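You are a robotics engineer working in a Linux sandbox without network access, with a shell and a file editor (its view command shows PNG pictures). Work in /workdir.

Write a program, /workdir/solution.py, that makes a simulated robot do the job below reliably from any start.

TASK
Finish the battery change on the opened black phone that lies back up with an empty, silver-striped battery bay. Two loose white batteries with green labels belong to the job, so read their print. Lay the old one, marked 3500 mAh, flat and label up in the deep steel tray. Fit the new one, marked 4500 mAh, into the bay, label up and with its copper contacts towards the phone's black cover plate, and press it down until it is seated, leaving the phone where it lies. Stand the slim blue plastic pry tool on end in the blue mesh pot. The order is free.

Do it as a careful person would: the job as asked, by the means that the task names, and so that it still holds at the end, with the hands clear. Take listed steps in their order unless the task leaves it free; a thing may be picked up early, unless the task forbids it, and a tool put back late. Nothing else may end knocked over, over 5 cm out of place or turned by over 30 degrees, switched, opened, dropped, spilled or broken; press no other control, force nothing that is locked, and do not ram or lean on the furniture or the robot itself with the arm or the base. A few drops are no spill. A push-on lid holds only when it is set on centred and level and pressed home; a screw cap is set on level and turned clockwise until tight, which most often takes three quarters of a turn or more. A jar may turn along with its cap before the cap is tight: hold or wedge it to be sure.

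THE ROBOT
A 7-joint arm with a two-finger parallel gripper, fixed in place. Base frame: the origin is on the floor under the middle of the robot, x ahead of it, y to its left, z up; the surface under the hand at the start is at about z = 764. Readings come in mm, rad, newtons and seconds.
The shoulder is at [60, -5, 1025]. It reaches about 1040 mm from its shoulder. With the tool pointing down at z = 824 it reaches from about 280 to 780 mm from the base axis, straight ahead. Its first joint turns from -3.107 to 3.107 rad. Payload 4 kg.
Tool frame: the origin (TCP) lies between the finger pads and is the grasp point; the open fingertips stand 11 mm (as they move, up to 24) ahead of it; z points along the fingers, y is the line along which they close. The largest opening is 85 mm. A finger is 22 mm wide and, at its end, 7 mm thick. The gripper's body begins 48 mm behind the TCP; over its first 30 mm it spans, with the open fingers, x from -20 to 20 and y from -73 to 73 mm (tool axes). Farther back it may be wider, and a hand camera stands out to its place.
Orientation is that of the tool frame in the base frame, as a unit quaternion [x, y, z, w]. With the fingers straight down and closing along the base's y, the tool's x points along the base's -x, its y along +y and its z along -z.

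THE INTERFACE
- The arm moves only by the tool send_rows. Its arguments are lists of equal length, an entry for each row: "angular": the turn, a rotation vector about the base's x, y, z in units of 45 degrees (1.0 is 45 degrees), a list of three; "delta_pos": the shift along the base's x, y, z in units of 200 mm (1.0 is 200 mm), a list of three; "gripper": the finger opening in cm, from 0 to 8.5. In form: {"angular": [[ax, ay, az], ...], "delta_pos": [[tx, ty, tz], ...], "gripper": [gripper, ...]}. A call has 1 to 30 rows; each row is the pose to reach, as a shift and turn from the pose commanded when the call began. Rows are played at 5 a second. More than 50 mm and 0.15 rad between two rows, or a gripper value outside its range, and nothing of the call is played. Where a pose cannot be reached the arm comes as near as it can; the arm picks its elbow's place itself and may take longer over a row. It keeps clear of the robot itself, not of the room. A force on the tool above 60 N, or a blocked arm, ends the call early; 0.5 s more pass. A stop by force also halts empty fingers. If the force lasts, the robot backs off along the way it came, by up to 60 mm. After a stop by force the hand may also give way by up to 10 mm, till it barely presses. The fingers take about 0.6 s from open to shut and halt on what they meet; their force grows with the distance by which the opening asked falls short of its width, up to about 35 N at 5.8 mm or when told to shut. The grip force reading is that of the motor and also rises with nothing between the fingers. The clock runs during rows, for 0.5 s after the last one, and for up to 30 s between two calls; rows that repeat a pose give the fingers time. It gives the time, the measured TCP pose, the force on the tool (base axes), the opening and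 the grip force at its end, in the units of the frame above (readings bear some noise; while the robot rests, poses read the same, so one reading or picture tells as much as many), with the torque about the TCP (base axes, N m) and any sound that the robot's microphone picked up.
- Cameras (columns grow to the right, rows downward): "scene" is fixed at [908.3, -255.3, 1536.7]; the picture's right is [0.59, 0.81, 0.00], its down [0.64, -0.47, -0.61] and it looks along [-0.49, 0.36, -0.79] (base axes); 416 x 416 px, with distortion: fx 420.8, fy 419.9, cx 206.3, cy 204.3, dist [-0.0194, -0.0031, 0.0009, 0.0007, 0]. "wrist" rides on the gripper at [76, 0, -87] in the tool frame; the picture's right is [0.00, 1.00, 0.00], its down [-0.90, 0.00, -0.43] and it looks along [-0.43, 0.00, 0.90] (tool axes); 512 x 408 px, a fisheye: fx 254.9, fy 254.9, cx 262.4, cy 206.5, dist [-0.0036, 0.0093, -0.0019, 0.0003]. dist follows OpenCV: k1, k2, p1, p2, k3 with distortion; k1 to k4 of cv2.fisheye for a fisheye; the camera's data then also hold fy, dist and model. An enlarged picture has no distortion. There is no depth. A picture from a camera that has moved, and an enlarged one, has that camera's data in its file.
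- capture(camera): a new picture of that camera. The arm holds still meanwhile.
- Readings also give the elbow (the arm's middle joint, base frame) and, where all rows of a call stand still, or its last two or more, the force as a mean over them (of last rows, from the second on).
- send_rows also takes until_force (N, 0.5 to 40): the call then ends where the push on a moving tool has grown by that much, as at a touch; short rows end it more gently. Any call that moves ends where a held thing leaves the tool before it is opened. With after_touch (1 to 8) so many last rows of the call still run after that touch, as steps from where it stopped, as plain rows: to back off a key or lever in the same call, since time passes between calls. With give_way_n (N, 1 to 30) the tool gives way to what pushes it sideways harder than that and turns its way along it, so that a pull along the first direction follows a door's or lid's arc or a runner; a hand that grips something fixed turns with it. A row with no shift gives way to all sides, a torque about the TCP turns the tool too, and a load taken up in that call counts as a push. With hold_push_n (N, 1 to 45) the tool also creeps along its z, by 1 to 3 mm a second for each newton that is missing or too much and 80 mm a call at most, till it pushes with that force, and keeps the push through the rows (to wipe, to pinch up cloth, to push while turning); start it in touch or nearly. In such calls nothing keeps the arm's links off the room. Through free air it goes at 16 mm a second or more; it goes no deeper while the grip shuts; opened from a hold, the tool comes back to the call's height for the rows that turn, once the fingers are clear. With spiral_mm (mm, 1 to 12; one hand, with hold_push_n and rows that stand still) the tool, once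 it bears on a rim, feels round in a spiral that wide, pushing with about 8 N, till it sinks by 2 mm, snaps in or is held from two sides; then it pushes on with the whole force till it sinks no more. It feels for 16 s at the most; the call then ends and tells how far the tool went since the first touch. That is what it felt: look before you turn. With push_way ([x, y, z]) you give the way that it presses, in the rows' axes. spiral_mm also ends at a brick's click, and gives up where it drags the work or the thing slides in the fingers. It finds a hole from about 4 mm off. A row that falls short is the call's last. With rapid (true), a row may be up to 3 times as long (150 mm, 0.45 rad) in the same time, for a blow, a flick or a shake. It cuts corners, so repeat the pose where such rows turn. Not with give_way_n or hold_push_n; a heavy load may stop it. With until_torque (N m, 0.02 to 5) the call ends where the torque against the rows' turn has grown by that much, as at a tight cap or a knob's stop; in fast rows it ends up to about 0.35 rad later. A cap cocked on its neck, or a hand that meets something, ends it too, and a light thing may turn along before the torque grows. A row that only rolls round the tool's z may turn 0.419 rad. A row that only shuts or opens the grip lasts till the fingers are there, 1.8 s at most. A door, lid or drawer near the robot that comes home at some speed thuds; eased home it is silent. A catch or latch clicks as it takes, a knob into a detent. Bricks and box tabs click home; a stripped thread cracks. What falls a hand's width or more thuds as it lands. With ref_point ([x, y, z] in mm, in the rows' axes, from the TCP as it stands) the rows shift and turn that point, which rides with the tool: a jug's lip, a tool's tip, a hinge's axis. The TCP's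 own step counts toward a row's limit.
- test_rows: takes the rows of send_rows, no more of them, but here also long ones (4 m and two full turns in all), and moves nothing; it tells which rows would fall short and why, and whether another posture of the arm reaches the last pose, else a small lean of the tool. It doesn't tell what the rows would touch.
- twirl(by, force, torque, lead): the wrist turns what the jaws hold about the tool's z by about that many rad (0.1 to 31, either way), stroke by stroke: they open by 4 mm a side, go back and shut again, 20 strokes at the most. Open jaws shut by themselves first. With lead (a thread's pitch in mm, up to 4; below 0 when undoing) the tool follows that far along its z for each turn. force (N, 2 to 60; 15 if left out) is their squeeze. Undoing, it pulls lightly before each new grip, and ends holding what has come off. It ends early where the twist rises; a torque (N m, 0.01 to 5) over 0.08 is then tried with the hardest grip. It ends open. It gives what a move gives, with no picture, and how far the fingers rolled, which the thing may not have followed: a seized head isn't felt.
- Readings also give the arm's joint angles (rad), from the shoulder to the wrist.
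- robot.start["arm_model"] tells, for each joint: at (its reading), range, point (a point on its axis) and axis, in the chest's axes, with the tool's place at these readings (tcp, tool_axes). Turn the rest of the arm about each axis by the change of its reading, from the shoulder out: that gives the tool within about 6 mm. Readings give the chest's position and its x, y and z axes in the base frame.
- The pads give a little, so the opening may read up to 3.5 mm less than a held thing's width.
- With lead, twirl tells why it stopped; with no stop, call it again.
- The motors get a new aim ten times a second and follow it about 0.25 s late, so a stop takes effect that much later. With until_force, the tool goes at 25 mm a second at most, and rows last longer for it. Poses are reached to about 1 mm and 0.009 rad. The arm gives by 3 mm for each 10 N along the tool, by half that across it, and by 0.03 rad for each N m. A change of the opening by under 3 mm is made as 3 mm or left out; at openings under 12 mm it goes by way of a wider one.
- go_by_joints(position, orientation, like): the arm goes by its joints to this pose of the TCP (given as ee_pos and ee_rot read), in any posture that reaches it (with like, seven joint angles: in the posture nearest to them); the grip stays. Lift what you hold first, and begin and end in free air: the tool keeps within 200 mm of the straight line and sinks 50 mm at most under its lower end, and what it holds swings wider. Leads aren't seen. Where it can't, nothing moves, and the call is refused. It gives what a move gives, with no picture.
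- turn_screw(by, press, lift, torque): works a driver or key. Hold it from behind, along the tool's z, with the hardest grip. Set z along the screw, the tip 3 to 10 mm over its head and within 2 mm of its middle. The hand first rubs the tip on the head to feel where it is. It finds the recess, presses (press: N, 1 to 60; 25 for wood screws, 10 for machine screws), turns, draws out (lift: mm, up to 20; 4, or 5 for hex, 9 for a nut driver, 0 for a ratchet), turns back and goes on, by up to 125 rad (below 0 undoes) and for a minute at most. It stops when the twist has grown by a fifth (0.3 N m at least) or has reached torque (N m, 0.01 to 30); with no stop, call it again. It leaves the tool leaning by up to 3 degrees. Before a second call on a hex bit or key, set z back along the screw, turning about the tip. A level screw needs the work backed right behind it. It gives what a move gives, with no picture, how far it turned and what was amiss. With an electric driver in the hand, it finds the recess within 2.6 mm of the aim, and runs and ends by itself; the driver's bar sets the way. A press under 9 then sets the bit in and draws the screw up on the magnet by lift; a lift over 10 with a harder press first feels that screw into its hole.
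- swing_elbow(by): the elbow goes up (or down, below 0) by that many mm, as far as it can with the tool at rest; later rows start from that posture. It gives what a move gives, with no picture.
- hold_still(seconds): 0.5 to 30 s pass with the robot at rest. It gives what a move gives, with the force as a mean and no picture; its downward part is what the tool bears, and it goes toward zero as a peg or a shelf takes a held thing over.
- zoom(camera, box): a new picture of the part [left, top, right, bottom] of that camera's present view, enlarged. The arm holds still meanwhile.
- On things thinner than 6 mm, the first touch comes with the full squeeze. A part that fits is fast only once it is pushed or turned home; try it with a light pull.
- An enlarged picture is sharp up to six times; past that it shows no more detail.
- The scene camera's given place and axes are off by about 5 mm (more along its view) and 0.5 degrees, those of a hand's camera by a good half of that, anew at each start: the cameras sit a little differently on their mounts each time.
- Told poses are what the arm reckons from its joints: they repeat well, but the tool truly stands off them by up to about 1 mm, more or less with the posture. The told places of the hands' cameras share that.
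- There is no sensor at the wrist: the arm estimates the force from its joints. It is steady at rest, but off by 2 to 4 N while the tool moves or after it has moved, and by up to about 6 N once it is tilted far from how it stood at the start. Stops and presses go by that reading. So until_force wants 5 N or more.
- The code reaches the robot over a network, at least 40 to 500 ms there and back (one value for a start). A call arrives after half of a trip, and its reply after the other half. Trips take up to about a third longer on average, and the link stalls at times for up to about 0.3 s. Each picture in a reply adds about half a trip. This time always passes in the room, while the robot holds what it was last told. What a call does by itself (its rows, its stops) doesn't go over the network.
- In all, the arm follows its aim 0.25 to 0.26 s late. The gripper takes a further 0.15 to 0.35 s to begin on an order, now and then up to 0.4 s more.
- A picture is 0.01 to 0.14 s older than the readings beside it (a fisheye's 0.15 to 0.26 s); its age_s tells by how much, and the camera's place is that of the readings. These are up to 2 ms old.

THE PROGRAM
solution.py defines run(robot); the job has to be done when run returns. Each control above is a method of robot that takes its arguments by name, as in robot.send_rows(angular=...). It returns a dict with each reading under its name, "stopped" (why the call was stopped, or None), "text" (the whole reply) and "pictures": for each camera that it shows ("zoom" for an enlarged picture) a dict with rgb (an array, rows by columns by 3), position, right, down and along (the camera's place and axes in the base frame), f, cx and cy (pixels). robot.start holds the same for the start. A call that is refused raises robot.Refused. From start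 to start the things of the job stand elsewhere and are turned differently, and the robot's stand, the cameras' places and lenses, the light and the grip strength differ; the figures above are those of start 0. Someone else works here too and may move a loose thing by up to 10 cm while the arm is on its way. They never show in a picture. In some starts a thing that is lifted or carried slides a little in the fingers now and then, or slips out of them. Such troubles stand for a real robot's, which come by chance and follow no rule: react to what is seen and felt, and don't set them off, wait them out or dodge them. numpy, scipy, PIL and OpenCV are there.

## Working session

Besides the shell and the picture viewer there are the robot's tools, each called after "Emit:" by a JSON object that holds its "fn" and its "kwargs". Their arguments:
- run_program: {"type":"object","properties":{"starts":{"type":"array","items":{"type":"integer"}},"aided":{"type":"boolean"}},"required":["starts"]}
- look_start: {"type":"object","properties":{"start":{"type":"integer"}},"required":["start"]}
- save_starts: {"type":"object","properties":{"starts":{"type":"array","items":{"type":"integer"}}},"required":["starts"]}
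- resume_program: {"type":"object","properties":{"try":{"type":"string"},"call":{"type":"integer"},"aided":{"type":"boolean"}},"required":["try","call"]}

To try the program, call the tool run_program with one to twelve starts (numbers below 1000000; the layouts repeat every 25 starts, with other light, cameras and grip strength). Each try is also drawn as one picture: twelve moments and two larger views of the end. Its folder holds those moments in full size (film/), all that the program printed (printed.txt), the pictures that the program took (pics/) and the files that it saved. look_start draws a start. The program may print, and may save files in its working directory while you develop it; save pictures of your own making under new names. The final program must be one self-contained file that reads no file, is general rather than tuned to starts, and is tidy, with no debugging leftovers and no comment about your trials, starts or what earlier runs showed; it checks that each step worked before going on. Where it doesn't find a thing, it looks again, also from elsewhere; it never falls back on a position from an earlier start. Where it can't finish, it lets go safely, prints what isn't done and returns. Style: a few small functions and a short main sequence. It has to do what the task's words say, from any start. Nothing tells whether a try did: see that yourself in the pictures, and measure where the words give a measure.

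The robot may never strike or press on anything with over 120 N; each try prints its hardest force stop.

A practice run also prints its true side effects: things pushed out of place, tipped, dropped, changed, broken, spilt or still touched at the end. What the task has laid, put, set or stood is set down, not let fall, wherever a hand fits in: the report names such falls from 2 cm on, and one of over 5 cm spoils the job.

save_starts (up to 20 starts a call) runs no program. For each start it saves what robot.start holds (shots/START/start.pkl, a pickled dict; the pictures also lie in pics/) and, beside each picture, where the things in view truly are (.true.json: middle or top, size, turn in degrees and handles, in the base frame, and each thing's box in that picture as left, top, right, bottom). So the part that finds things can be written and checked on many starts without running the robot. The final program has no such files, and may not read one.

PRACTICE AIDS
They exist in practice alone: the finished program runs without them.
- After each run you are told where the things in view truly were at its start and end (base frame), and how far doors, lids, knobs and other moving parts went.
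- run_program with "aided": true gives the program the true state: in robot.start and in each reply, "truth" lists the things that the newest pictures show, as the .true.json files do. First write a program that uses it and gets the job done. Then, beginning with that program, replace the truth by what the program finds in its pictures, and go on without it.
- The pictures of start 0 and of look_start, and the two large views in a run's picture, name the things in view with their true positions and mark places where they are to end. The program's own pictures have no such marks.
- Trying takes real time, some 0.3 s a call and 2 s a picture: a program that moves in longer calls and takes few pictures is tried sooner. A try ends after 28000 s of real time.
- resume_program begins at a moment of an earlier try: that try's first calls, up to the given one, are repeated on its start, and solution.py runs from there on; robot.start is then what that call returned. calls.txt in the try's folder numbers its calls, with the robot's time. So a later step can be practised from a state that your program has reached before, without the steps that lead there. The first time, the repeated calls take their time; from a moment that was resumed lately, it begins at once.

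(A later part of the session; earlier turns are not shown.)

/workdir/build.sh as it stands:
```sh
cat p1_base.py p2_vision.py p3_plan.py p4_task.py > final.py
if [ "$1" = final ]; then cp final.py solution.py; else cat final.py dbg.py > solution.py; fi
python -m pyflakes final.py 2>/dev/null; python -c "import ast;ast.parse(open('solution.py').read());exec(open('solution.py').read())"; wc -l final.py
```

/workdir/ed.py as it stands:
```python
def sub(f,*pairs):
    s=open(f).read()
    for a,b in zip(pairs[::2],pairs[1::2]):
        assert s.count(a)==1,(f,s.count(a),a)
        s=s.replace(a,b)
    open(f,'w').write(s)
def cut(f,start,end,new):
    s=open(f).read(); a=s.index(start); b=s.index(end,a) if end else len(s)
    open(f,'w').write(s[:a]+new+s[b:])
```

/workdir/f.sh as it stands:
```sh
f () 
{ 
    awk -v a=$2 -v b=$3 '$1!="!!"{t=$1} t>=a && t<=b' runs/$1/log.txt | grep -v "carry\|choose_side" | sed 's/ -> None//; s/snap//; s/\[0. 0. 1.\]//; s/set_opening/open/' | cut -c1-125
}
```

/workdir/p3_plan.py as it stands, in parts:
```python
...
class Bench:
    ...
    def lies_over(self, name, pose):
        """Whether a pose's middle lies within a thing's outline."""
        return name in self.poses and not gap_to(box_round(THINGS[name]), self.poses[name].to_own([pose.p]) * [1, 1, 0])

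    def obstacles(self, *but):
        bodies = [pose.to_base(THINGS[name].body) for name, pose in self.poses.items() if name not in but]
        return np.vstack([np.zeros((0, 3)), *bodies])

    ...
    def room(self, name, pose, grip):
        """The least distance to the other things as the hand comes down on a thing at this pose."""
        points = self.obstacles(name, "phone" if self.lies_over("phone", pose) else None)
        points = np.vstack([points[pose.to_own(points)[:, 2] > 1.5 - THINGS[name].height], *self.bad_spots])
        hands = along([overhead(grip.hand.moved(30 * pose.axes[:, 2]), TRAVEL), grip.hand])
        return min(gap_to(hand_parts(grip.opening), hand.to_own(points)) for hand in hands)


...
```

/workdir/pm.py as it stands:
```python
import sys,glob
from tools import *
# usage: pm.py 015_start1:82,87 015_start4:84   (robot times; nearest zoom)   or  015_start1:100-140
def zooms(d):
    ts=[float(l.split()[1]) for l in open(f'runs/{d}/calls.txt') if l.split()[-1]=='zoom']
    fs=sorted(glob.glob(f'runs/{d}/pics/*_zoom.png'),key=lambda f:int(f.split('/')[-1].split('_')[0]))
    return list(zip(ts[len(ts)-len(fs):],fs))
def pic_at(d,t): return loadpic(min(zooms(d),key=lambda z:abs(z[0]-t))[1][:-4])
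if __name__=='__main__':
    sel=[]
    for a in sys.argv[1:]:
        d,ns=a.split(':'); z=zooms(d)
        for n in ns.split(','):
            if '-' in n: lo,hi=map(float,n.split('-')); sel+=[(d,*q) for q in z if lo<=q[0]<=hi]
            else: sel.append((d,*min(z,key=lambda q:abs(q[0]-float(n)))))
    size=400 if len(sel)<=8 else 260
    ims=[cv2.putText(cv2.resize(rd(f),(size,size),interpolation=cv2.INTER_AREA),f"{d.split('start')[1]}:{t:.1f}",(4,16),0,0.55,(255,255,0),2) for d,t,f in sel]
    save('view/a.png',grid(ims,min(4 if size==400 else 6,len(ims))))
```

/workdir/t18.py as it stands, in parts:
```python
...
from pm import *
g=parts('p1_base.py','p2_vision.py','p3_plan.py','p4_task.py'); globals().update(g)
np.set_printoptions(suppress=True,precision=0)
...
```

Emit:
{"fn": "run_program", "kwargs": {"starts": [0,2,15,17]}}

```text
start 0: the program ran to its end; ended at 501 s after 305 calls; force stops 0; side effects: none; picture: runs/030_start0/film.png
truly, at the start (base frame, mm): old 3500 mAh battery middle [580.0, 227.0, 766.0], turned -45.0 degrees; inside of the steel wash tray top [440.0, 171.0, 767.0], turned 88.0 degrees; smartphone middle [579.0, 79.0, 770.0], turned 123.0 degrees; pry tool middle [628.0, -81.0, 770.0], turned 148.0 degrees; blue tool pot top [693.0, -113.0, 767.0], turned -45.0 degrees; steel wash tray middle [440.0, 171.0, 779.0], turned 88.0 degrees; heat button middle [362.0, 322.0, 819.0], slid to -0.0 (shut 0.0, open 2.0); earbud case lid middle [464.0, 344.0, 779.0], turned to -0.0 degrees (shut 0.0, open 100.0); vacuum button middle [364.0, 321.0, 792.0], slid to -0.0 (shut 0.0, open 2.0); usb plug middle [432.0, 323.0, 767.0], turned -57.0 degrees; jar lid middle [591.0, 399.0, 847.0], turned -45.0 degrees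; spare parts box middle [698.0, 363.0, 1024.0], turned -44.0 degrees; earbud case middle [464.0, 344.0, 767.0], turned -45.0 degrees; spare parts box middle [628.0, 435.0, 1021.0], turned -44.0 degrees; spare parts box middle [701.0, 366.0, 997.0], turned -44.0 degrees; perforated silicone pad middle [386.0, 427.0, 863.0], turned -45.0 degrees
truly, at the end (base frame, mm): old 3500 mAh battery middle [580.0, 227.0, 766.0], turned -45.0 degrees; smartphone middle [579.0, 81.0, 770.0], turned 123.0 degrees; pry tool middle [727.0, 41.0, 775.0], turned 38.0 degrees; blue tool pot top [693.0, -113.0, 767.0], turned -45.0 degrees; small work mat top [622.0, 39.0, 767.0], turned -45.0 degrees; sim tray middle [549.0, 35.0, 771.0], turned -147.0 degrees; board shield middle [538.0, 55.0, 773.0], turned 123.0 degrees; white phone charging port middle [645.0, 123.0, 771.0], slid to 0.0 (shut 0.0, open 0.0); new 4500 mAh battery middle [713.0, 54.0, 769.0], turned -46.0 degrees; white phone power key middle [542.0, 102.0, 771.0], slid to -0.0 (shut 0.0, open 0.0); mesh tool pot middle [693.0, -113.0, 808.0], turned -45.0 degrees; spare parts box middle [833.0, 230.0, 1024.0], turned -44.0 degrees; spare parts box middle [836.0, 232.0, 997.0], turned -44.0 degrees; spare parts box middle [837.0, 232.0, 970.0], turned -45.0 degrees; spare parts box middle [765.0, 297.0, 1024.0], turned -45.0 degrees; spare parts box middle [768.0, 299.0, 997.0], turned -46.0 degrees
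truly, parts that move: heat button slides from 0 (shut) to 2 (open) mm: -0 at the start, -0 to -0 on the way, -0 at the end; earbud case lid turns from 0 (shut) to 100 (open) degrees: -0 at the start, -0 to -0 on the way, -0 at the end; vacuum button slides from 0 (shut) to 2 (open) mm: -0 at the start, -0 to -0 on the way, -0 at the end; shallow bench drawer slides from 0 (shut) to 270 (open) mm: 0 at the start, 0 to 0 on the way, 0 at the end; white phone power key slides from 0 (shut) to 0 (open) mm: -0 at the start, -0 to -0 on the way, -0 at the end; white phone charging port slides from 0 (shut) to 0 (open) mm: 0 at the start, 0 to 0 on the way, 0 at the end; bent tweezer leg turns from 0 (shut) to 5 (open) degrees: -0 at the start, -0 to -0 on the way, -0 at the end
77 DROP [691.6  13.4 868.2] -150.4 82.1 -0.1
77 trouble: test drop
160 DROP [663.4  -9.9 871.6] -90.4 47.2 -0.2
160 trouble: test drop
242 DROP [688.1  16.8 857.6] -135.2 82.2 -0.2
242 trouble: test drop
251 trouble: there is no room to take hold of pry
258 trouble: there is no room to take hold of pry
266 trouble: there is no room to take hold of pry
274 trouble: there is no room to take hold of pry
281 trouble: there is no room to take hold of pry
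289 trouble: there is no room to take hold of pry
296 trouble: there is no room to take hold of pry
304 trouble: there is no room to take hold of pry
312 trouble: there is no room to take hold of pry
319 trouble: there is no room to take hold of pry
327 trouble: there is no room to take hold of pry
335 trouble: there is no room to take hold of pry
343 trouble: there is no room to take hold of pry
350 trouble: there is no room to take hold of pry
358 trouble: there is no room to take hold of pry
366 trouble: there is no room to take hold of pry
374 trouble: there is no room to take hold of pry
381 trouble: there is no room to take hold of pry
389 trouble: there is no room to take hold of pry
397 trouble: there is no room to take hold of pry
404 trouble: there is no room to take hold of pry
412 trouble: there is no room to take hold of pry
420 trouble: there is no room to take hold of pry
427 trouble: there is no room to take hold of pry
435 trouble: there is no room to take hold of pry
443 trouble: there is no room to take hold of pry
451 trouble: there is no room to take hold of pry
459 trouble: there is no room to take hold of pry
466 trouble: there is no room to take hold of pry
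474 trouble: there is no room to take hold of pry
482 trouble: there is no room to take hold of pry
490 trouble: there is no room to take hold of pry
498 trouble: there is no room to take hold of pry
500 not done: the pry tool does not stand in the pot

start 2: the program ran to its end; ended at 393 s after 222 calls; force stops 0; side effects: none; picture: runs/030_start2/film.png
truly, at the start (base frame, mm): old 3500 mAh battery middle [580.0, 297.0, 766.0], turned -45.0 degrees; inside of the steel wash tray top [424.0, 242.0, 767.0], turned -128.0 degrees; smartphone middle [587.0, 178.0, 770.0], turned -39.0 degrees; pry tool middle [645.0, 61.0, 770.0], turned -103.0 degrees; blue tool pot top [693.0, -42.0, 767.0], turned -45.0 degrees; steel wash tray middle [424.0, 242.0, 779.0], turned -128.0 degrees; vacuum button middle [364.0, 392.0, 792.0], slid to -0.0 (shut 0.0, open 2.0); spare parts box middle [698.0, 433.0, 1024.0], turned -44.0 degrees; spare parts box middle [628.0, 506.0, 1021.0], turned -44.0 degrees; earbud case lid middle [464.0, 415.0, 779.0], turned to -0.0 degrees (shut 0.0, open 100.0); usb plug middle [432.0, 393.0, 767.0], turned -57.0 degrees; spare parts box middle [701.0, 436.0, 997.0], turned -44.0 degrees; jar lid middle [591.0, 470.0, 847.0], turned -45.0 degrees; spare parts box middle [636.0, 502.0, 970.0], turned -44.0 degrees; perforated silicone pad middle [386.0, 498.0, 863.0], turned -45.0 degrees; spare parts box middle [701.0, 436.0, 970.0], turned -45.0 degrees
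truly, at the end (base frame, mm): old 3500 mAh battery middle [580.0, 297.0, 766.0], turned -45.0 degrees; inside of the steel wash tray top [424.0, 242.0, 767.0], turned -128.0 degrees; smartphone middle [587.0, 178.0, 770.0], turned -39.0 degrees; pry tool middle [706.0, -27.0, 811.0], turned 135.0 degrees; blue tool pot top [693.0, -42.0, 767.0], turned -45.0 degrees; mesh tool pot middle [693.0, -42.0, 808.0], turned -45.0 degrees; small work mat top [623.0, 108.0, 767.0], turned -45.0 degrees; new 4500 mAh battery middle [712.0, 125.0, 769.0], turned -45.0 degrees; board shield middle [618.0, 217.0, 773.0], turned -39.0 degrees; display frame middle [845.0, -70.0, 767.0], turned -32.0 degrees; bent tweezers middle [834.0, 37.0, 765.0], turned -36.0 degrees; thick usb plug middle [835.0, -134.0, 774.0], turned 25.0 degrees; bent tweezer leg middle [841.0, 36.0, 765.0], turned to -0.0 degrees (shut 0.0, open 5.0); shallow bench drawer middle [548.0, 213.0, 707.0], slid to 0.0 (shut 0.0, open 270.0); crumpled tissue middle [881.0, 89.0, 773.0], its own corners [[843.0, 84.0, 764.0], [887.0, 56.0, 765.0], [921.0, 93.0, 772.0], [878.0, 123.0, 768.0]], 86% lying open; steel wash tray middle [424.0, 242.0, 779.0], turned -128.0 degrees
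truly, parts that move: vacuum button slides from 0 (shut) to 2 (open) mm: -0 at the start, -0 to -0 on the way, -0 at the end; earbud case lid turns from 0 (shut) to 100 (open) degrees: -0 at the start, -0 to -0 on the way, -0 at the end; shallow bench drawer slides from 0 (shut) to 270 (open) mm: 0 at the start, 0 to 0 on the way, 0 at the end; white phone charging port slides from 0 (shut) to 0 (open) mm: 0 at the start, 0 to 0 on the way, 0 at the end; white phone power key slides from 0 (shut) to 0 (open) mm: -0 at the start, -0 to -0 on the way, -0 at the end; bent tweezer leg turns from 0 (shut) to 5 (open) degrees: -0 at the start, -0 to -0 on the way, -0 at the end
65 DROP [686.9  94.4 863.9] -134.8 81.8 0.3
65 trouble: test drop
104 DROP [690.7  82.  825. ] -59.2 47.2 0.0
104 trouble: test drop
194 DROP [688.5  93.5 851.7] -132.9 81.9 2.0
194 trouble: test drop
277 DROP [664.6  85.3 820.1] -113.3 64.8 -0.0
277 trouble: test drop
392 all done

start 15: the program ran to its end; ended at 362 s after 224 calls; force stops 0; side effects: none; picture: runs/030_start15/film.png
truly, at the start (base frame, mm): old 3500 mAh battery middle [580.0, 368.0, 766.0], turned -45.0 degrees; inside of the steel wash tray top [424.0, 340.0, 767.0], turned 45.0 degrees; smartphone middle [594.0, 227.0, 770.0], turned -45.0 degrees; pry tool middle [616.0, 86.0, 770.0], turned -112.0 degrees; blue tool pot top [702.0, 38.0, 767.0], turned -142.0 degrees; mesh tool pot middle [702.0, 38.0, 808.0], turned -142.0 degrees; small work mat top [622.0, 179.0, 767.0], turned -45.0 degrees; thick usb plug middle [835.0, -64.0, 774.0], turned 25.0 degrees; new 4500 mAh battery middle [712.0, 196.0, 769.0], turned -45.0 degrees; display frame middle [845.0, 1.0, 767.0], turned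 -32.0 degrees; board shield middle [629.0, 261.0, 773.0], turned -45.0 degrees; bent tweezers middle [834.0, 107.0, 765.0], turned -36.0 degrees; bent tweezer leg middle [841.0, 107.0, 765.0], turned to -0.0 degrees (shut 0.0, open 5.0)
truly, at the end (base frame, mm): old 3500 mAh battery middle [580.0, 368.0, 766.0], turned -45.0 degrees; inside of the steel wash tray top [424.0, 340.0, 767.0], turned 45.0 degrees; smartphone middle [594.0, 227.0, 770.0], turned -45.0 degrees; pry tool middle [718.0, 51.0, 811.0], turned 129.0 degrees; blue tool pot top [702.0, 38.0, 767.0], turned -142.0 degrees; mesh tool pot middle [702.0, 38.0, 808.0], turned -142.0 degrees; small work mat top [623.0, 179.0, 767.0], turned -45.0 degrees; new 4500 mAh battery middle [712.0, 196.0, 769.0], turned -45.0 degrees; board shield middle [629.0, 261.0, 773.0], turned -45.0 degrees; display frame middle [845.0, 1.0, 767.0], turned -32.0 degrees; bent tweezers middle [834.0, 107.0, 765.0], turned -36.0 degrees; thick usb plug middle [835.0, -64.0, 774.0], turned 25.0 degrees; bent tweezer leg middle [841.0, 107.0, 765.0], turned to -0.0 degrees (shut 0.0, open 5.0); crumpled tissue middle [881.0, 160.0, 773.0], its own corners [[843.0, 155.0, 764.0], [887.0, 127.0, 765.0], [921.0, 163.0, 772.0], [878.0, 194.0, 768.0]], 86% lying open; shallow bench drawer middle [548.0, 284.0, 707.0], slid to 0.0 (shut 0.0, open 270.0); rubber sheet middle [911.0, -42.0, 762.0], turned -45.0 degrees
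truly, parts that move: bent tweezer leg turns from 0 (shut) to 5 (open) degrees: -0 at the start, -0 to -0 on the way, -0 at the end; shallow bench drawer slides from 0 (shut) to 270 (open) mm: 0 at the start, 0 to 0 on the way, 0 at the end; vacuum button slides from 0 (shut) to 2 (open) mm: -0 at the start, -0 to -0 on the way, -0 at the end; earbud case lid turns from 0 (shut) to 100 (open) degrees: -0 at the start, -0 to -0 on the way, -0 at the end; white phone charging port slides from 0 (shut) to 0 (open) mm: 0 at the start, 0 to 0 on the way, 0 at the end; white phone power key slides from 0 (shut) to 0 (open) mm: -0 at the start, -0 to -0 on the way, -0 at the end
64 DROP [690.7 164.1 865.3] -143.6 82.1 -0.5
64 trouble: test drop
136 DROP [650.3 122.2 816. ] -76.0 47.2 -0.1
136 trouble: test drop
175 DROP [690.8 164.1 851.9] -140.7 82.2 1.8
175 trouble: test drop
252 DROP [664.8 147.2 823.4] -109.9 64.8 0.0
252 trouble: test drop
361 all done

start 17: the program ran to its end; ended at 303 s after 204 calls; force stops 0; side effects: none; picture: runs/030_start17/film.png
truly, at the start (base frame, mm): old 3500 mAh battery middle [650.0, 297.0, 766.0], turned -45.0 degrees; inside of the steel wash tray top [469.0, 243.0, 767.0], turned -13.0 degrees; smartphone middle [665.0, 156.0, 770.0], turned -45.0 degrees; pry tool middle [724.0, 87.0, 770.0], turned -102.0 degrees; blue tool pot top [764.0, -42.0, 767.0], turned -45.0 degrees; heat button middle [433.0, 393.0, 819.0], slid to -0.0 (shut 0.0, open 2.0); vacuum button middle [434.0, 392.0, 792.0], slid to -0.0 (shut 0.0, open 2.0); phone back cover middle [330.0, 375.0, 767.0], turned -45.0 degrees; steel wash tray middle [469.0, 243.0, 779.0], turned -13.0 degrees; plus key middle [357.0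, 469.0, 817.0], slid to -0.0 (shut 0.0, open 2.0); perforated silicone pad middle [457.0, 498.0, 863.0], turned -45.0 degrees; usb plug middle [503.0, 393.0, 767.0], turned -57.0 degrees; earbud case lid middle [534.0, 415.0, 779.0], turned to -0.0 degrees (shut 0.0, open 100.0); earbud case middle [534.0, 415.0, 767.0], turned -45.0 degrees; screen separator middle [502.0, 539.0, 814.0], turned -45.0 degrees; long usb lead middle [288.0, 594.0, 836.0]
truly, at the end (base frame, mm): old 3500 mAh battery middle [650.0, 297.0, 766.0], turned -45.0 degrees; smartphone middle [665.0, 156.0, 770.0], turned -45.0 degrees; pry tool middle [778.0, -29.0, 810.0], turned 135.0 degrees; blue tool pot top [764.0, -42.0, 767.0], turned -45.0 degrees; mesh tool pot middle [764.0, -42.0, 808.0], turned -45.0 degrees; small work mat top [693.0, 108.0, 767.0], turned -45.0 degrees; new 4500 mAh battery middle [782.0, 125.0, 769.0], turned -45.0 degrees; board shield middle [699.0, 191.0, 773.0], turned -45.0 degrees; display frame middle [916.0, -70.0, 767.0], turned -32.0 degrees; bent tweezers middle [905.0, 37.0, 765.0], turned -36.0 degrees; thick usb plug middle [906.0, -134.0, 774.0], turned 25.0 degrees; bent tweezer leg middle [911.0, 36.0, 765.0], turned to -0.0 degrees (shut 0.0, open 5.0); shallow bench drawer middle [619.0, 213.0, 707.0], slid to 0.0 (shut 0.0, open 270.0); crumpled tissue middle [952.0, 89.0, 773.0], its own corners [[914.0, 84.0, 764.0], [958.0, 56.0, 765.0], [992.0, 93.0, 772.0], [949.0, 123.0, 768.0]], 86% lying open; rubber sheet middle [982.0, -113.0, 762.0], turned -45.0 degrees; steel wash tray middle [469.0, 243.0, 779.0], turned -13.0 degrees
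truly, parts that move: heat button slides from 0 (shut) to 2 (open) mm: -0 at the start, -0 to -0 on the way, -0 at the end; vacuum button slides from 0 (shut) to 2 (open) mm: -0 at the start, -0 to -0 on the way, -0 at the end; plus key slides from 0 (shut) to 2 (open) mm: -0 at the start, -0 to -0 on the way, -0 at the end; earbud case lid turns from 0 (shut) to 100 (open) degrees: -0 at the start, -0 to -0 on the way, -0 at the end; shallow bench drawer slides from 0 (shut) to 270 (open) mm: 0 at the start, 0 to 0 on the way, 0 at the end; white phone charging port slides from 0 (shut) to 0 (open) mm: 0 at the start, 0 to 0 on the way, 0 at the end; white phone power key slides from 0 (shut) to 0 (open) mm: -0 at the start, -0 to -0 on the way, -0 at the end; bent tweezer leg turns from 0 (shut) to 5 (open) degrees: -0 at the start, -0 to -0 on the way, -0 at the end
58 DROP [755.6  93.1 863. ] -133.9 82.2 1.1
58 trouble: test drop
88 DROP [743.3 100.9 818.7] 97.1 47.0 -0.0
88 trouble: test drop
165 DROP [754.8  73.3 854.3] 133.9 82.0 -0.5
165 trouble: test drop
241 DROP [704.2  98.4 822.9] 125.5 64.7 0.2
241 trouble: test drop
302 all done
```

```bash
cd /workdir && python - <<'EOF'
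from ed import *
sub('p3_plan.py','''        points = self.obstacles(name, "phone" if self.lies_over("phone", pose) else None)
''','''        points = self.obstacles(name, *(flat for flat in ("phone", "old", "new") if self.lies_over(flat, pose)))
''')
EOF
grep -h "way\|locate pry" runs/030_start17/log.txt runs/030_start2/log.txt | cut -c1-200 | head -24; python pm.py 030_start0:85,168,250 030_start2:73,112,202 030_start17:96,173
```

```text
32 locate pry -> [724.2  86.4 773. ] 167.5 0.0 0.0 
   way ['[686.6  94.8 809.1] -12.2 -30.2 -0.0', '[686.6  94.8 839.1] -12.2 -30.2 -0.0', '[744.6  83.4 869.6] -135.2 53.3 -0.0']
   way ['[744.3  82.9 869.3] -134.9 53.5 0.2', '[744.3  82.9 929.3] -134.9 53.5 0.2', '[762.  -43.3 949.6] -135.2 53.3 -0.0']
66 locate pry -> [791.2 127.7 773. ] 45.7 0.0 0.0 
   way ['[763.9 100.3 813.3] 45.9 -29.9 -0.5', '[743.6  97.6 848.3] 45.9 -29.9 -0.5', '[744.6  83.5 869.5] 134.9 52.6 -0.3']
96 locate pry -> [749.5  78.  773. ] 99.5 0.0 0.0 
137 locate pry -> [708.6 103.4 773. ] 60.1 0.0 0.0 
   way ['[689.1  70.  808.8] 59.9 -30.0 0.0', '[689.1  70.  843.8] 59.9 -30.0 0.0', '[745.1  84.8 869.4] 134.6 52.0 -0.2']
   way ['[745.4  84.6 869.8] 134.3 52.0 -0.3', '[745.2  84.6 939.8] 134.3 52.0 -0.3', '[763.6 -41.3 949.4] 134.6 52.0 -0.2']
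174 locate pry -> [802.  47. 773.] 154.1 0.0 0.0 
215 locate pry -> [553.3 196.2 773. ] 90.0 0.0 0.0 
   way ['[553.3 156.6 808.2] 90.6 -30.0 0.2', '[553.3 156.6 848.2] 90.6 -30.0 0.2', '[745.   85.6 872.2] 134.6 52.4 -0.3']
250 locate pry -> [732.9  62.7 773. ] 124.7 0.0 0.0 
   way ['[709.7  94.3 809. ] -55.1 -29.7 0.0', '[709.7  94.3 839. ] -55.1 -29.7 0.0', '[745.1  83.6 871.2] -135.3 52.3 0.1']
   way ['[745.4  83.8 871.5] -135.4 51.7 0.1', '[745.3  83.8 931.5] -135.4 51.7 0.1', '[763.1 -42.8 951.2] -135.3 52.3 0.1']
   way ['[763.3 -43.1 950.8] -135.5 52.1 0.0', '[764.  -43.9 950.4] -135.3 52.3 0.1']
35 locate pry -> [644.8  62.5 773. ] 166.7 0.0 0.0 
   way ['[607.3  71.2 808. ] -13.3 -30.2 0.0', '[607.3  71.2 838. ] -13.3 -30.2 0.0', '[676.6  84.  870.9] -135.1 51.7 0.1']
   way ['[676.8  83.8 871. ] -135.0 51.5 0.2', '[676.8  83.8 931. ] -135.0 51.5 0.2', '[690.7 -40.9 950.9] -135.1 51.7 0.1']
74 locate pry -> [722.4 129.1 773. ] 43.0 0.0 0.0 
   way ['[693.9 101.7 812.6] 43.5 -29.9 0.2', '[693.9 101.7 862.6] 43.5 -29.9 0.2', '[676.8  83.9 871. ] -135.0 52.0 0.1']
112 locate pry -> [672.5 109.2 773. ] 74.5 0.0 0.0 
158 locate pry -> [636.5 129.1 773. ] 59.8 0.0 0.0 
   way ['[617.3  95.8 808. ] 59.7 -30.0 -0.1', '[617.3  95.8 853. ] 59.7 -30.0 -0.1', '[677.5  82.5 870.1] -135.0 52.4 -0.1']
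```

```bash
cd /workdir && sh build.sh
```

```text
1072 final.py
```

Emit:
{"fn": "run_program", "kwargs": {"starts": [106,107,108,109,110,111]}}

```text
start 106: the program ran to its end; ended at 296 s after 188 calls; force stops 0; side effects: none; picture: runs/031_start106/film.png
truly, at the start (base frame, mm): old 3500 mAh battery middle [615.0, 333.0, 766.0], turned -45.0 degrees; inside of the steel wash tray top [456.0, 274.0, 767.0], turned -62.0 degrees; smartphone middle [619.0, 143.0, 770.0], turned 131.0 degrees; pry tool middle [682.0, 39.0, 770.0], turned 152.0 degrees; blue tool pot top [728.0, -7.0, 767.0], turned -45.0 degrees
truly, at the end (base frame, mm): old 3500 mAh battery middle [461.0, 269.0, 770.0], turned 118.0 degrees; inside of the steel wash tray top [456.0, 274.0, 767.0], turned -62.0 degrees; smartphone middle [619.0, 143.0, 770.0], turned 131.0 degrees; pry tool middle [742.0, -21.0, 811.0], turned -135.0 degrees; blue tool pot top [728.0, -7.0, 767.0], turned -45.0 degrees; mesh tool pot middle [728.0, -7.0, 808.0], turned -45.0 degrees; board shield middle [583.0, 111.0, 773.0], turned 131.0 degrees; small work mat top [658.0, 143.0, 767.0], turned -45.0 degrees; new 4500 mAh battery middle [633.0, 155.0, 772.0], turned 132.0 degrees; display frame middle [881.0, -35.0, 767.0], turned -32.0 degrees; thick usb plug middle [871.0, -99.0, 774.0], turned 25.0 degrees; bent tweezers middle [870.0, 72.0, 765.0], turned -36.0 degrees; bent tweezer leg middle [876.0, 72.0, 765.0], turned to -0.0 degrees (shut 0.0, open 5.0); shallow bench drawer middle [584.0, 249.0, 707.0], slid to 0.0 (shut 0.0, open 270.0); crumpled tissue middle [916.0, 124.0, 773.0], its own corners [[879.0, 120.0, 764.0], [923.0, 91.0, 765.0], [957.0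, 128.0, 772.0], [913.0, 159.0, 768.0]], 86% lying open; steel wash tray middle [456.0, 274.0, 779.0], turned -62.0 degrees
truly, parts that move: heat button slides from 0 (shut) to 2 (open) mm: -0 at the start, -0 to -0 on the way, -0 at the end; vacuum button slides from 0 (shut) to 2 (open) mm: -0 at the start, -0 to -0 on the way, -0 at the end; sixty degree key slides from 0 (shut) to 2 (open) mm: -0 at the start, -0 to -0 on the way, -0 at the end; white phone charging port slides from 0 (shut) to 0 (open) mm: 0 at the start, 0 to 0 on the way, 0 at the end; shallow bench drawer slides from 0 (shut) to 270 (open) mm: 0 at the start, 0 to 0 on the way, 0 at the end; earbud case lid turns from 0 (shut) to 100 (open) degrees: -0 at the start, -0 to -0 on the way, -0 at the end; white phone power key slides from 0 (shut) to 0 (open) mm: -0 at the start, -0 to -0 on the way, -0 at the end; bent tweezer leg turns from 0 (shut) to 5 (open) degrees: -0 at the start, -0 to -0 on the way, -0 at the end
174 trouble: the fingers missed pry
182 trouble: there is no room to take hold of pry
295 all done

start 107: the program ran to its end; ended at 272 s after 170 calls; force stops 0; side effects: none; picture: runs/031_start107/film.png
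truly, at the start (base frame, mm): old 3500 mAh battery middle [544.0, 191.0, 766.0], turned -45.0 degrees; inside of the steel wash tray top [387.0, 135.0, 767.0], turned -78.0 degrees; smartphone middle [559.0, 50.0, 770.0], turned -45.0 degrees; pry tool middle [589.0, -39.0, 770.0], turned 167.0 degrees; blue tool pot top [658.0, -148.0, 767.0], turned -45.0 degrees; mesh tool pot middle [658.0, -148.0, 808.0], turned -45.0 degrees; small work mat top [587.0, 2.0, 767.0], turned -45.0 degrees; board shield middle [593.0, 84.0, 773.0], turned -45.0 degrees; steel wash tray middle [387.0, 135.0, 779.0], turned -78.0 degrees; new 4500 mAh battery middle [676.0, 19.0, 769.0], turned -45.0 degrees; shallow bench drawer middle [513.0, 107.0, 707.0], slid to 0.0 (shut 0.0, open 270.0)
truly, at the end (base frame, mm): old 3500 mAh battery middle [387.0, 136.0, 770.0], turned 102.0 degrees; inside of the steel wash tray top [387.0, 135.0, 767.0], turned -78.0 degrees; smartphone middle [559.0, 50.0, 770.0], turned -45.0 degrees; pry tool middle [672.0, -133.0, 811.0], turned -45.0 degrees; blue tool pot top [658.0, -148.0, 767.0], turned -45.0 degrees; mesh tool pot middle [658.0, -148.0, 808.0], turned -45.0 degrees; small work mat top [587.0, 2.0, 767.0], turned -45.0 degrees; new 4500 mAh battery middle [546.0, 37.0, 772.0], turned -45.0 degrees; board shield middle [593.0, 84.0, 773.0], turned -45.0 degrees; bent tweezers middle [799.0, -69.0, 765.0], turned -36.0 degrees; bent tweezer leg middle [805.0, -70.0, 765.0], turned to -0.0 degrees (shut 0.0, open 5.0); display frame middle [810.0, -176.0, 767.0], turned -32.0 degrees; thick usb plug middle [800.0, -240.0, 774.0], turned 25.0 degrees; shallow bench drawer middle [513.0, 107.0, 707.0], slid to 0.0 (shut 0.0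, open 270.0); crumpled tissue middle [846.0, -17.0, 773.0], its own corners [[808.0, -22.0, 764.0], [852.0, -50.0, 765.0], [886.0, -13.0, 772.0], [843.0, 17.0, 768.0]], 86% lying open; steel wash tray middle [387.0, 135.0, 779.0], turned -78.0 degrees
truly, parts that move: shallow bench drawer slides from 0 (shut) to 270 (open) mm: 0 at the start, 0 to 0 on the way, 0 at the end; heat button slides from 0 (shut) to 2 (open) mm: -0 at the start, -0 to -0 on the way, -0 at the end; vacuum button slides from 0 (shut) to 2 (open) mm: -0 at the start, -0 to -0 on the way, -0 at the end; earbud case lid turns from 0 (shut) to 100 (open) degrees: -0 at the start, -0 to -0 on the way, -0 at the end; white phone charging port slides from 0 (shut) to 0 (open) mm: 0 at the start, 0 to 0 on the way, -0 at the end; white phone power key slides from 0 (shut) to 0 (open) mm: -0 at the start, -0 to -0 on the way, -0 at the end; bent tweezer leg turns from 0 (shut) to 5 (open) degrees: -0 at the start, -0 to -0 on the way, -0 at the end; sixty degree key slides from 0 (shut) to 2 (open) mm: -0 at the start, -0 to -0 on the way, -0 at the end
59 trouble: stopped in row 6: the held thing left the tool
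272 all done

start 108: the program ran to its end; ended at 342 s after 191 calls; force stops 0; side effects: none; picture: runs/031_start108/film.png
truly, at the start (base frame, mm): old 3500 mAh battery middle [650.0, 368.0, 766.0], turned -45.0 degrees; inside of the steel wash tray top [513.0, 298.0, 767.0], turned 131.0 degrees; smartphone middle [648.0, 202.0, 770.0], turned 50.0 degrees; pry tool middle [672.0, 74.0, 770.0], turned 61.0 degrees; blue tool pot top [764.0, 29.0, 767.0], turned -45.0 degrees; board shield middle [610.0, 234.0, 773.0], turned 50.0 degrees; mesh tool pot middle [764.0, 29.0, 808.0], turned -45.0 degrees; small work mat top [693.0, 179.0, 767.0], turned -45.0 degrees; steel wash tray middle [513.0, 298.0, 779.0], turned 131.0 degrees; new 4500 mAh battery middle [782.0, 196.0, 769.0], turned -45.0 degrees; shallow bench drawer middle [619.0, 284.0, 707.0], slid to 0.0 (shut 0.0, open 270.0); bent tweezers middle [905.0, 107.0, 765.0], turned -36.0 degrees; bent tweezer leg middle [911.0, 107.0, 765.0], turned to -0.0 degrees (shut 0.0, open 5.0); display frame middle [916.0, 1.0, 767.0], turned -32.0 degrees; thick usb plug middle [906.0, -64.0, 774.0], turned 25.0 degrees; heat button middle [433.0, 464.0, 819.0], slid to -0.0 (shut 0.0, open 2.0)
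truly, at the end (base frame, mm): old 3500 mAh battery middle [512.0, 298.0, 770.0], turned 131.0 degrees; inside of the steel wash tray top [513.0, 298.0, 767.0], turned 131.0 degrees; smartphone middle [647.0, 201.0, 770.0], turned 48.0 degrees; pry tool middle [778.0, 43.0, 811.0], turned -45.0 degrees; blue tool pot top [764.0, 29.0, 767.0], turned -45.0 degrees; mesh tool pot middle [764.0, 29.0, 808.0], turned -45.0 degrees; white phone charging port middle [705.0, 149.0, 771.0], slid to 0.0 (shut 0.0, open 0.0); small work mat top [693.0, 179.0, 767.0], turned -45.0 degrees; new 4500 mAh battery middle [660.0, 189.0, 772.0], turned 48.0 degrees; board shield middle [610.0, 234.0, 773.0], turned 48.0 degrees; display frame middle [916.0, 1.0, 767.0], turned -32.0 degrees; thick usb plug middle [906.0, -64.0, 774.0], turned 25.0 degrees; bent tweezers middle [905.0, 107.0, 765.0], turned -36.0 degrees; bent tweezer leg middle [911.0, 107.0, 765.0], turned to -0.0 degrees (shut 0.0, open 5.0); shallow bench drawer middle [619.0, 284.0, 707.0], slid to 0.0 (shut 0.0, open 270.0); steel wash tray middle [513.0, 298.0, 779.0], turned 131.0 degrees
truly, parts that move: shallow bench drawer slides from 0 (shut) to 270 (open) mm: 0 at the start, 0 to 0 on the way, 0 at the end; bent tweezer leg turns from 0 (shut) to 5 (open) degrees: -0 at the start, -0 to -0 on the way, -0 at the end; heat button slides from 0 (shut) to 2 (open) mm: -0 at the start, -0 to -0 on the way, -0 at the end; vacuum button slides from 0 (shut) to 2 (open) mm: -0 at the start, -0 to -0 on the way, -0 at the end; sixty degree key slides from 0 (shut) to 2 (open) mm: -0 at the start, -0 to -0 on the way, -0 at the end; ninety degree key slides from 0 (shut) to 2 (open) mm: -0 at the start, -0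 to -0 on the way, -0 at the end; earbud case lid turns from 0 (shut) to 100 (open) degrees: -0 at the start, -0 to -0 on the way, -0 at the end; white phone power key slides from 0 (shut) to 0 (open) mm: -0 at the start, -0 to -0 on the way, -0 at the end
70 trouble: stopped in row 6: the held thing left the tool
109 trouble: stopped in row 13: the held thing left the tool
214 trouble: stopped in row 6: the held thing left the tool
341 all done

start 109: the program ran to its end; ended at 332 s after 201 calls; force stops 0; side effects: none; picture: runs/031_start109/film.png
truly, at the start (base frame, mm): old 3500 mAh battery middle [580.0, 368.0, 766.0], turned -45.0 degrees; inside of the steel wash tray top [424.0, 294.0, 767.0], turned -116.0 degrees; smartphone middle [594.0, 226.0, 770.0], turned -45.0 degrees; pry tool middle [640.0, 132.0, 770.0], turned -5.0 degrees; blue tool pot top [693.0, 28.0, 767.0], turned -45.0 degrees; heat button middle [362.0, 464.0, 819.0], slid to -0.0 (shut 0.0, open 2.0); steel wash tray middle [424.0, 294.0, 779.0], turned -116.0 degrees; vacuum button middle [364.0, 462.0, 792.0], slid to -0.0 (shut 0.0, open 2.0); ninety degree key middle [337.0, 489.0, 800.0], slid to -0.0 (shut 0.0, open 2.0); phone back cover middle [259.0, 445.0, 767.0], turned -45.0 degrees; usb plug middle [432.0, 464.0, 767.0], turned -57.0 degrees; perforated silicone pad middle [386.0, 568.0, 863.0], turned -46.0 degrees; earbud case lid middle [464.0, 485.0, 779.0], turned to -0.0 degrees (shut 0.0, open 100.0); earbud case middle [464.0, 485.0, 767.0], turned -45.0 degrees; minus key middle [286.0, 540.0, 800.0], slid to -0.0 (shut 0.0, open 2.0); shallow bench drawer middle [548.0, 284.0, 707.0], slid to 0.0 (shut 0.0, open 270.0)
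truly, at the end (base frame, mm): old 3500 mAh battery middle [424.0, 294.0, 770.0], turned 64.0 degrees; inside of the steel wash tray top [424.0, 294.0, 767.0], turned -116.0 degrees; smartphone middle [595.0, 226.0, 770.0], turned -45.0 degrees; pry tool middle [708.0, 43.0, 811.0], turned 133.0 degrees; blue tool pot top [693.0, 28.0, 767.0], turned -45.0 degrees; mesh tool pot middle [693.0, 28.0, 808.0], turned -45.0 degrees; small work mat top [624.0, 179.0, 767.0], turned -45.0 degrees; new 4500 mAh battery middle [583.0, 214.0, 772.0], turned -44.0 degrees; board shield middle [630.0, 261.0, 773.0], turned -45.0 degrees; display frame middle [845.0, 0.0, 767.0], turned -32.0 degrees; thick usb plug middle [835.0, -64.0, 774.0], turned 25.0 degrees; bent tweezers middle [834.0, 107.0, 765.0], turned -36.0 degrees; bent tweezer leg middle [841.0, 107.0, 765.0], turned to -0.0 degrees (shut 0.0, open 5.0); shallow bench drawer middle [548.0, 284.0, 707.0], slid to 0.0 (shut 0.0, open 270.0); crumpled tissue middle [881.0, 159.0, 773.0], its own corners [[843.0, 155.0, 764.0], [887.0, 126.0, 765.0], [921.0, 163.0, 772.0], [878.0, 194.0, 768.0]], 86% lying open; steel wash tray middle [424.0, 294.0, 779.0], turned -116.0 degrees
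truly, parts that move: heat button slides from 0 (shut) to 2 (open) mm: -0 at the start, -0 to -0 on the way, -0 at the end; vacuum button slides from 0 (shut) to 2 (open) mm: -0 at the start, -0 to -0 on the way, -0 at the end; ninety degree key slides from 0 (shut) to 2 (open) mm: -0 at the start, -0 to -0 on the way, -0 at the end; earbud case lid turns from 0 (shut) to 100 (open) degrees: -0 at the start, -0 to -0 on the way, -0 at the end; minus key slides from 0 (shut) to 2 (open) mm: -0 at the start, -0 to -0 on the way, -0 at the end; shallow bench drawer slides from 0 (shut) to 270 (open) mm: 0 at the start, 0 to 0 on the way, 0 at the end; white phone charging port slides from 0 (shut) to 0 (open) mm: 0 at the start, 0 to 0 on the way, 0 at the end; white phone power key slides from 0 (shut) to 0 (open) mm: -0 at the start, -0 to -0 on the way, -0 at the end
172 trouble: pry has swung round in the fingers
216 trouble: pry has swung round in the fingers
332 all done

start 110: the program ran to its end; ended at 305 s after 190 calls; force stops 0; side effects: none; picture: runs/031_start110/film.png
truly, at the start (base frame, mm): old 3500 mAh battery middle [438.0, 297.0, 766.0], turned -45.0 degrees; inside of the steel wash tray top [283.0, 269.0, 767.0], turned 45.0 degrees; smartphone middle [452.0, 156.0, 770.0], turned -45.0 degrees; pry tool middle [495.0, 25.0, 770.0], turned 146.0 degrees; blue tool pot top [552.0, -42.0, 767.0], turned -45.0 degrees; mesh tool pot middle [552.0, -42.0, 808.0], turned -45.0 degrees; small work mat top [481.0, 108.0, 767.0], turned -45.0 degrees; new 4500 mAh battery middle [570.0, 125.0, 769.0], turned -45.0 degrees; board shield middle [487.0, 190.0, 773.0], turned -45.0 degrees; spare parts box middle [692.0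, 300.0, 1024.0], turned -44.0 degrees; spare parts box middle [761.0, 231.0, 1024.0], turned -45.0 degrees; spare parts box middle [694.0, 303.0, 997.0], turned -44.0 degrees; bent tweezers middle [693.0, 37.0, 765.0], turned -36.0 degrees; spare parts box middle [764.0, 233.0, 997.0], turned -44.0 degrees; bent tweezer leg middle [699.0, 36.0, 765.0], turned to -0.0 degrees (shut 0.0, open 5.0); spare parts box middle [764.0, 233.0, 970.0], turned -45.0 degrees
truly, at the end (base frame, mm): old 3500 mAh battery middle [282.0, 269.0, 770.0], turned 45.0 degrees; inside of the steel wash tray top [283.0, 269.0, 767.0], turned 45.0 degrees; smartphone middle [453.0, 157.0, 770.0], turned -45.0 degrees; pry tool middle [566.0, -28.0, 811.0], turned -41.0 degrees; blue tool pot top [552.0, -42.0, 767.0], turned -45.0 degrees; mesh tool pot middle [552.0, -42.0, 808.0], turned -45.0 degrees; small work mat top [481.0, 108.0, 767.0], turned -45.0 degrees; new 4500 mAh battery middle [440.0, 144.0, 772.0], turned -46.0 degrees; board shield middle [488.0, 191.0, 773.0], turned -45.0 degrees; bent tweezers middle [693.0, 37.0, 765.0], turned -36.0 degrees; display frame middle [704.0, -70.0, 767.0], turned -32.0 degrees; thick usb plug middle [694.0, -134.0, 774.0], turned 25.0 degrees; bent tweezer leg middle [699.0, 36.0, 765.0], turned to -0.0 degrees (shut 0.0, open 5.0); shallow bench drawer middle [407.0, 213.0, 707.0], slid to 0.0 (shut 0.0, open 270.0); crumpled tissue middle [740.0, 89.0, 773.0], its own corners [[702.0, 84.0, 764.0], [746.0, 56.0, 765.0], [780.0, 93.0, 772.0], [736.0, 123.0, 768.0]], 86% lying open; rubber sheet middle [770.0, -113.0, 762.0], turned -45.0 degrees
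truly, parts that move: bent tweezer leg turns from 0 (shut) to 5 (open) degrees: -0 at the start, -0 to -0 on the way, -0 at the end; shallow bench drawer slides from 0 (shut) to 270 (open) mm: 0 at the start, 0 to 0 on the way, 0 at the end; heat button slides from 0 (shut) to 2 (open) mm: -0 at the start, -0 to -0 on the way, -0 at the end; vacuum button slides from 0 (shut) to 2 (open) mm: -0 at the start, -0 to -0 on the way, -0 at the end; earbud case lid turns from 0 (shut) to 100 (open) degrees: -0 at the start, -0 to -0 on the way, -0 at the end; white phone charging port slides from 0 (shut) to 0 (open) mm: 0 at the start, 0 to 0 on the way, 0 at the end; white phone power key slides from 0 (shut) to 0 (open) mm: -0 at the start, -0 to -0 on the way, -0 at the end; sixty degree key slides from 0 (shut) to 2 (open) mm: -0 at the start, -0 to -0 on the way, -0 at the end
56 trouble: stopped in row 5: the held thing left the tool
87 trouble: stopped in row 5: the held thing left the tool
304 all done

start 111: the program ran to its end; ended at 406 s after 233 calls; force stops 0; side effects: none; picture: runs/031_start111/film.png
truly, at the start (base frame, mm): old 3500 mAh battery middle [650.0, 227.0, 766.0], turned -45.0 degrees; inside of the steel wash tray top [483.0, 168.0, 767.0], turned -122.0 degrees; smartphone middle [687.0, 103.0, 770.0], turned -50.0 degrees; pry tool middle [699.0, -43.0, 770.0], turned 5.0 degrees; blue tool pot top [755.0, -124.0, 767.0], turned 136.0 degrees
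truly, at the end (base frame, mm): old 3500 mAh battery middle [483.0, 168.0, 770.0], turned 58.0 degrees; inside of the steel wash tray top [483.0, 168.0, 767.0], turned -122.0 degrees; smartphone middle [687.0, 103.0, 770.0], turned -50.0 degrees; pry tool middle [746.0, -108.0, 803.0], turned -24.0 degrees; blue tool pot top [755.0, -124.0, 767.0], turned 136.0 degrees; mesh tool pot middle [755.0, -124.0, 808.0], turned 136.0 degrees; small work mat top [693.0, 37.0, 767.0], turned -45.0 degrees; new 4500 mAh battery middle [673.0, 91.0, 772.0], turned -50.0 degrees; board shield middle [724.0, 134.0, 773.0], turned -50.0 degrees; display frame middle [916.0, -141.0, 767.0], turned -32.0 degrees; bent tweezers middle [905.0, -34.0, 765.0], turned -36.0 degrees; thick usb plug middle [906.0, -205.0, 774.0], turned 25.0 degrees; bent tweezer leg middle [911.0, -35.0, 765.0], turned to -0.0 degrees (shut 0.0, open 5.0); shallow bench drawer middle [619.0, 143.0, 707.0], slid to 0.0 (shut 0.0, open 270.0); crumpled tissue middle [952.0, 18.0, 773.0], its own corners [[914.0, 14.0, 764.0], [958.0, -15.0, 765.0], [992.0, 22.0, 772.0], [949.0, 53.0, 768.0]], 86% lying open; steel wash tray middle [483.0, 168.0, 779.0], turned -122.0 degrees
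truly, parts that move: heat button slides from 0 (shut) to 2 (open) mm: -0 at the start, -0 to -0 on the way, -0 at the end; sixty degree key slides from 0 (shut) to 2 (open) mm: -0 at the start, -0 to -0 on the way, -0 at the end; vacuum button slides from 0 (shut) to 2 (open) mm: -0 at the start, -0 to -0 on the way, -0 at the end; ninety degree key slides from 0 (shut) to 2 (open) mm: -0 at the start, -0 to -0 on the way, -0 at the end; white phone power key slides from 0 (shut) to 0 (open) mm: -0 at the start, -0 to -0 on the way, -0 at the end; white phone charging port slides from 0 (shut) to 0 (open) mm: 0 at the start, 0 to 0 on the way, 0 at the end; minus key slides from 0 (shut) to 2 (open) mm: -0 at the start, -0 to -0 on the way, -0 at the end; shallow bench drawer slides from 0 (shut) to 270 (open) mm: 0 at the start, 0 to 0 on the way, 0 at the end
168 trouble: pry is not where it was
204 trouble: pry has swung round in the fingers
234 trouble: pry is not where it was
267 trouble: pry has swung round in the fingers
296 trouble: pry is not where it was
399 trouble: stopped in row 9: the held thing left the tool
406 all done
```

```bash
cd /workdir; source f.sh; f 031_start106 150 200 | cut -c1-130| grep -v "locate pot"; echo; f 031_start109 145 218 | cut -c1-130| grep -v "locate pot"; echo; f 031_start111 150 300 | cut -c1-130| grep -v "locate pot\|open 1"; python pm.py 031_start106:164 031_start109:166,172,216 031_start111:168,199,204,234
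```

```text
150 locate pry -> [680.4  38.3 773. ] 62.2 0.0 0.0 
150 choose_grip pry 7 
150 choose_grip pry 3.5 -> [693.8  72.6 794.4] -117.8 -24.0 10.0 open 15 
150 free_place pry [693.8  72.6 794.4] -117.8 -24.0 10.0 open 15 -> [602.5 370.4 794.4] -75.0 -24.0 10.0 
161 confirm pry -> [680.9  38.5 773. ] 62.8 0.0 0.0 
168 touch 22  -> True hand [693.6  72.5 795. ] -117.7 -23.8 10.4 w 14.9 F [-0.5  0.   2.1] 
171 open 0 hand [694.1  74.  794.9] -117.8 -23.6 10.5 w 0.0 F [-1.7  1.6  4.3] 
174 open 15.000000000000005 hand [694.1  74.3 795.2] -117.7 -23.8 10.4 w 14.9 F [-0.2  1.4  0.9] 
!! trouble: the fingers missed pry
182 locate pry -> [682.   37.7 773. ] 60.8 0.0 0.0 
182 choose_grip pry 7 
182 choose_grip pry 3.5 
!! trouble: there is no room to take hold of pry
189 locate pry -> [681.8  37.8 773. ] 60.8 0.0 0.0 
189 choose_grip pry 7 
189 choose_grip pry 3.5 -> [689.1  59.5 793.8] -119.2 -36.0 10.0 open 15 
189 free_place pry [689.1  59.5 793.8] -119.2 -36.0 10.0 open 15 -> [606.1 356.8 793.8] -75.0 -36.0 10.0 
200 confirm pry -> [682.2  37.6 773. ] 61.2 0.0 0.0 

148 locate pry -> [639.8 132.  773. ] 84.7 0.0 0.0 
148 choose_grip pry 7 
148 choose_grip pry 3.5 -> [639.8 132.  791.2] 84.7 0.0 0.0 open 15 
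148 free_place pry [639.8 132.  791.2] 84.7 0.0 0.0 open 15 -> [630.7 144.3 791.2] 45.0 0.0 0.0 
160 confirm pry -> [639.5 133.7 773. ] 85.4 0.0 0.0 
164 touch 22  -> True hand [639.2 134.  791.3] 85.3 0.1 0.1 w 14.8 F [ 0.7 -0.4  0.2] 
168 open 0 hand [640.  134.  791.5] 85.4 -0.0 -0.2 w 7.5 F [-0.1 -0.6  2.3] 
!! trouble: pry has swung round in the fingers
176 touch 30 -> True hand [639.7 133.9 791.5] 85.4 -0.0 -0.2 w 7.5 F [ 2.1 -0.2  1. ] 
178 open 15.000000000000005 hand [639.7 133.9 791.5] 85.4 -0.0 -0.2 w 15.1 F [ 2.4 -0.2  0.7] 
187 locate pry -> [639.3 132.1 773. ] 84.9 0.0 0.0 
187 choose_grip pry 7 
187 choose_grip pry 3.5 -> [639.3 132.1 791.2] 84.9 0.0 0.0 open 15 
187 free_place pry [639.3 132.1 791.2] 84.9 0.0 0.0 open 15 -> [630.3 144.4 791.2] 45.0 0.0 0.0 
199 confirm pry -> [639.2 133.7 773. ] 85.6 0.0 0.0 
206 touch 22  -> True hand [639.1 133.9 791.4] 85.7 -0.0 -0.3 w 15.7 F [ 0.7 -0.2  0.6] 
209 open 0 hand [639.9 134.3 791.2] 85.7 -0.1 -0.6 w 7.5 F [-0.2  0.2  2.2] 
213 measure in hand [ -0.7   0.8 -18. ] 0.0 0.1 0.6 w 7.5
!! trouble: pry has swung round in the fingers

154 locate pry -> [699.3 -41.1 773. ] 95.3 0.0 0.0 
154 choose_grip pry 7 
!! trouble: pry is not where it was
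176 locate pry -> [699.4 -41.9 773. ] 94.7 0.0 0.0 
176 choose_grip pry 7 
189 confirm pry -> [699.6 -42.4 773. ] 94.7 0.0 0.0 
194 touch 22  -> True hand [699.1 -42.1 791.4] -85.5 -0.2 -0.0 w 14.8 F [-1.5 -0.7  2.2] 
197 open 0 hand [699.3 -42.3 791.4] -85.5 -0.1 0.1 w 7.8 F [-2.4 -0.6  4.4] 
201 measure in hand [  0.1   0.2 -18.2] -0.0 0.1 -0.1 w 7.8
!! trouble: pry has swung round in the fingers
209 touch 30 -> True hand [698.8 -42.4 791.5] -85.9 -0.2 -0.0 w 7.8 F [-0.6 -0.2  1.5] 
220 locate pry -> [698.8 -41.5 773. ] 93.7 0.0 0.0 
220 choose_grip pry 7 
!! trouble: pry is not where it was
242 locate pry -> [699.1 -41.4 773. ] 94.0 0.0 0.0 
242 choose_grip pry 7 
255 confirm pry -> [699.2 -42.4 773. ] 93.8 0.0 0.0 
260 touch 22  -> True hand [698.8 -42.5 791.5] -86.5 0.2 -0.2 w 15.2 F [-1.1 -0.3  2.2] 
263 open 0 hand [699.5 -42.8 791.3] -86.5 0.1 0.1 w 7.8 F [-1.6 -0.3  4.4] 
!! trouble: pry has swung round in the fingers
272 touch 30 -> True hand [698.8 -42.9 791.3] -86.5 0.2 0.0 w 7.8 F [-1.7  0.6  1.3] 
282 locate pry -> [698.9 -41.9 773. ] 93.5 0.0 0.0 
282 choose_grip pry 7 
!! trouble: pry is not where it was
```

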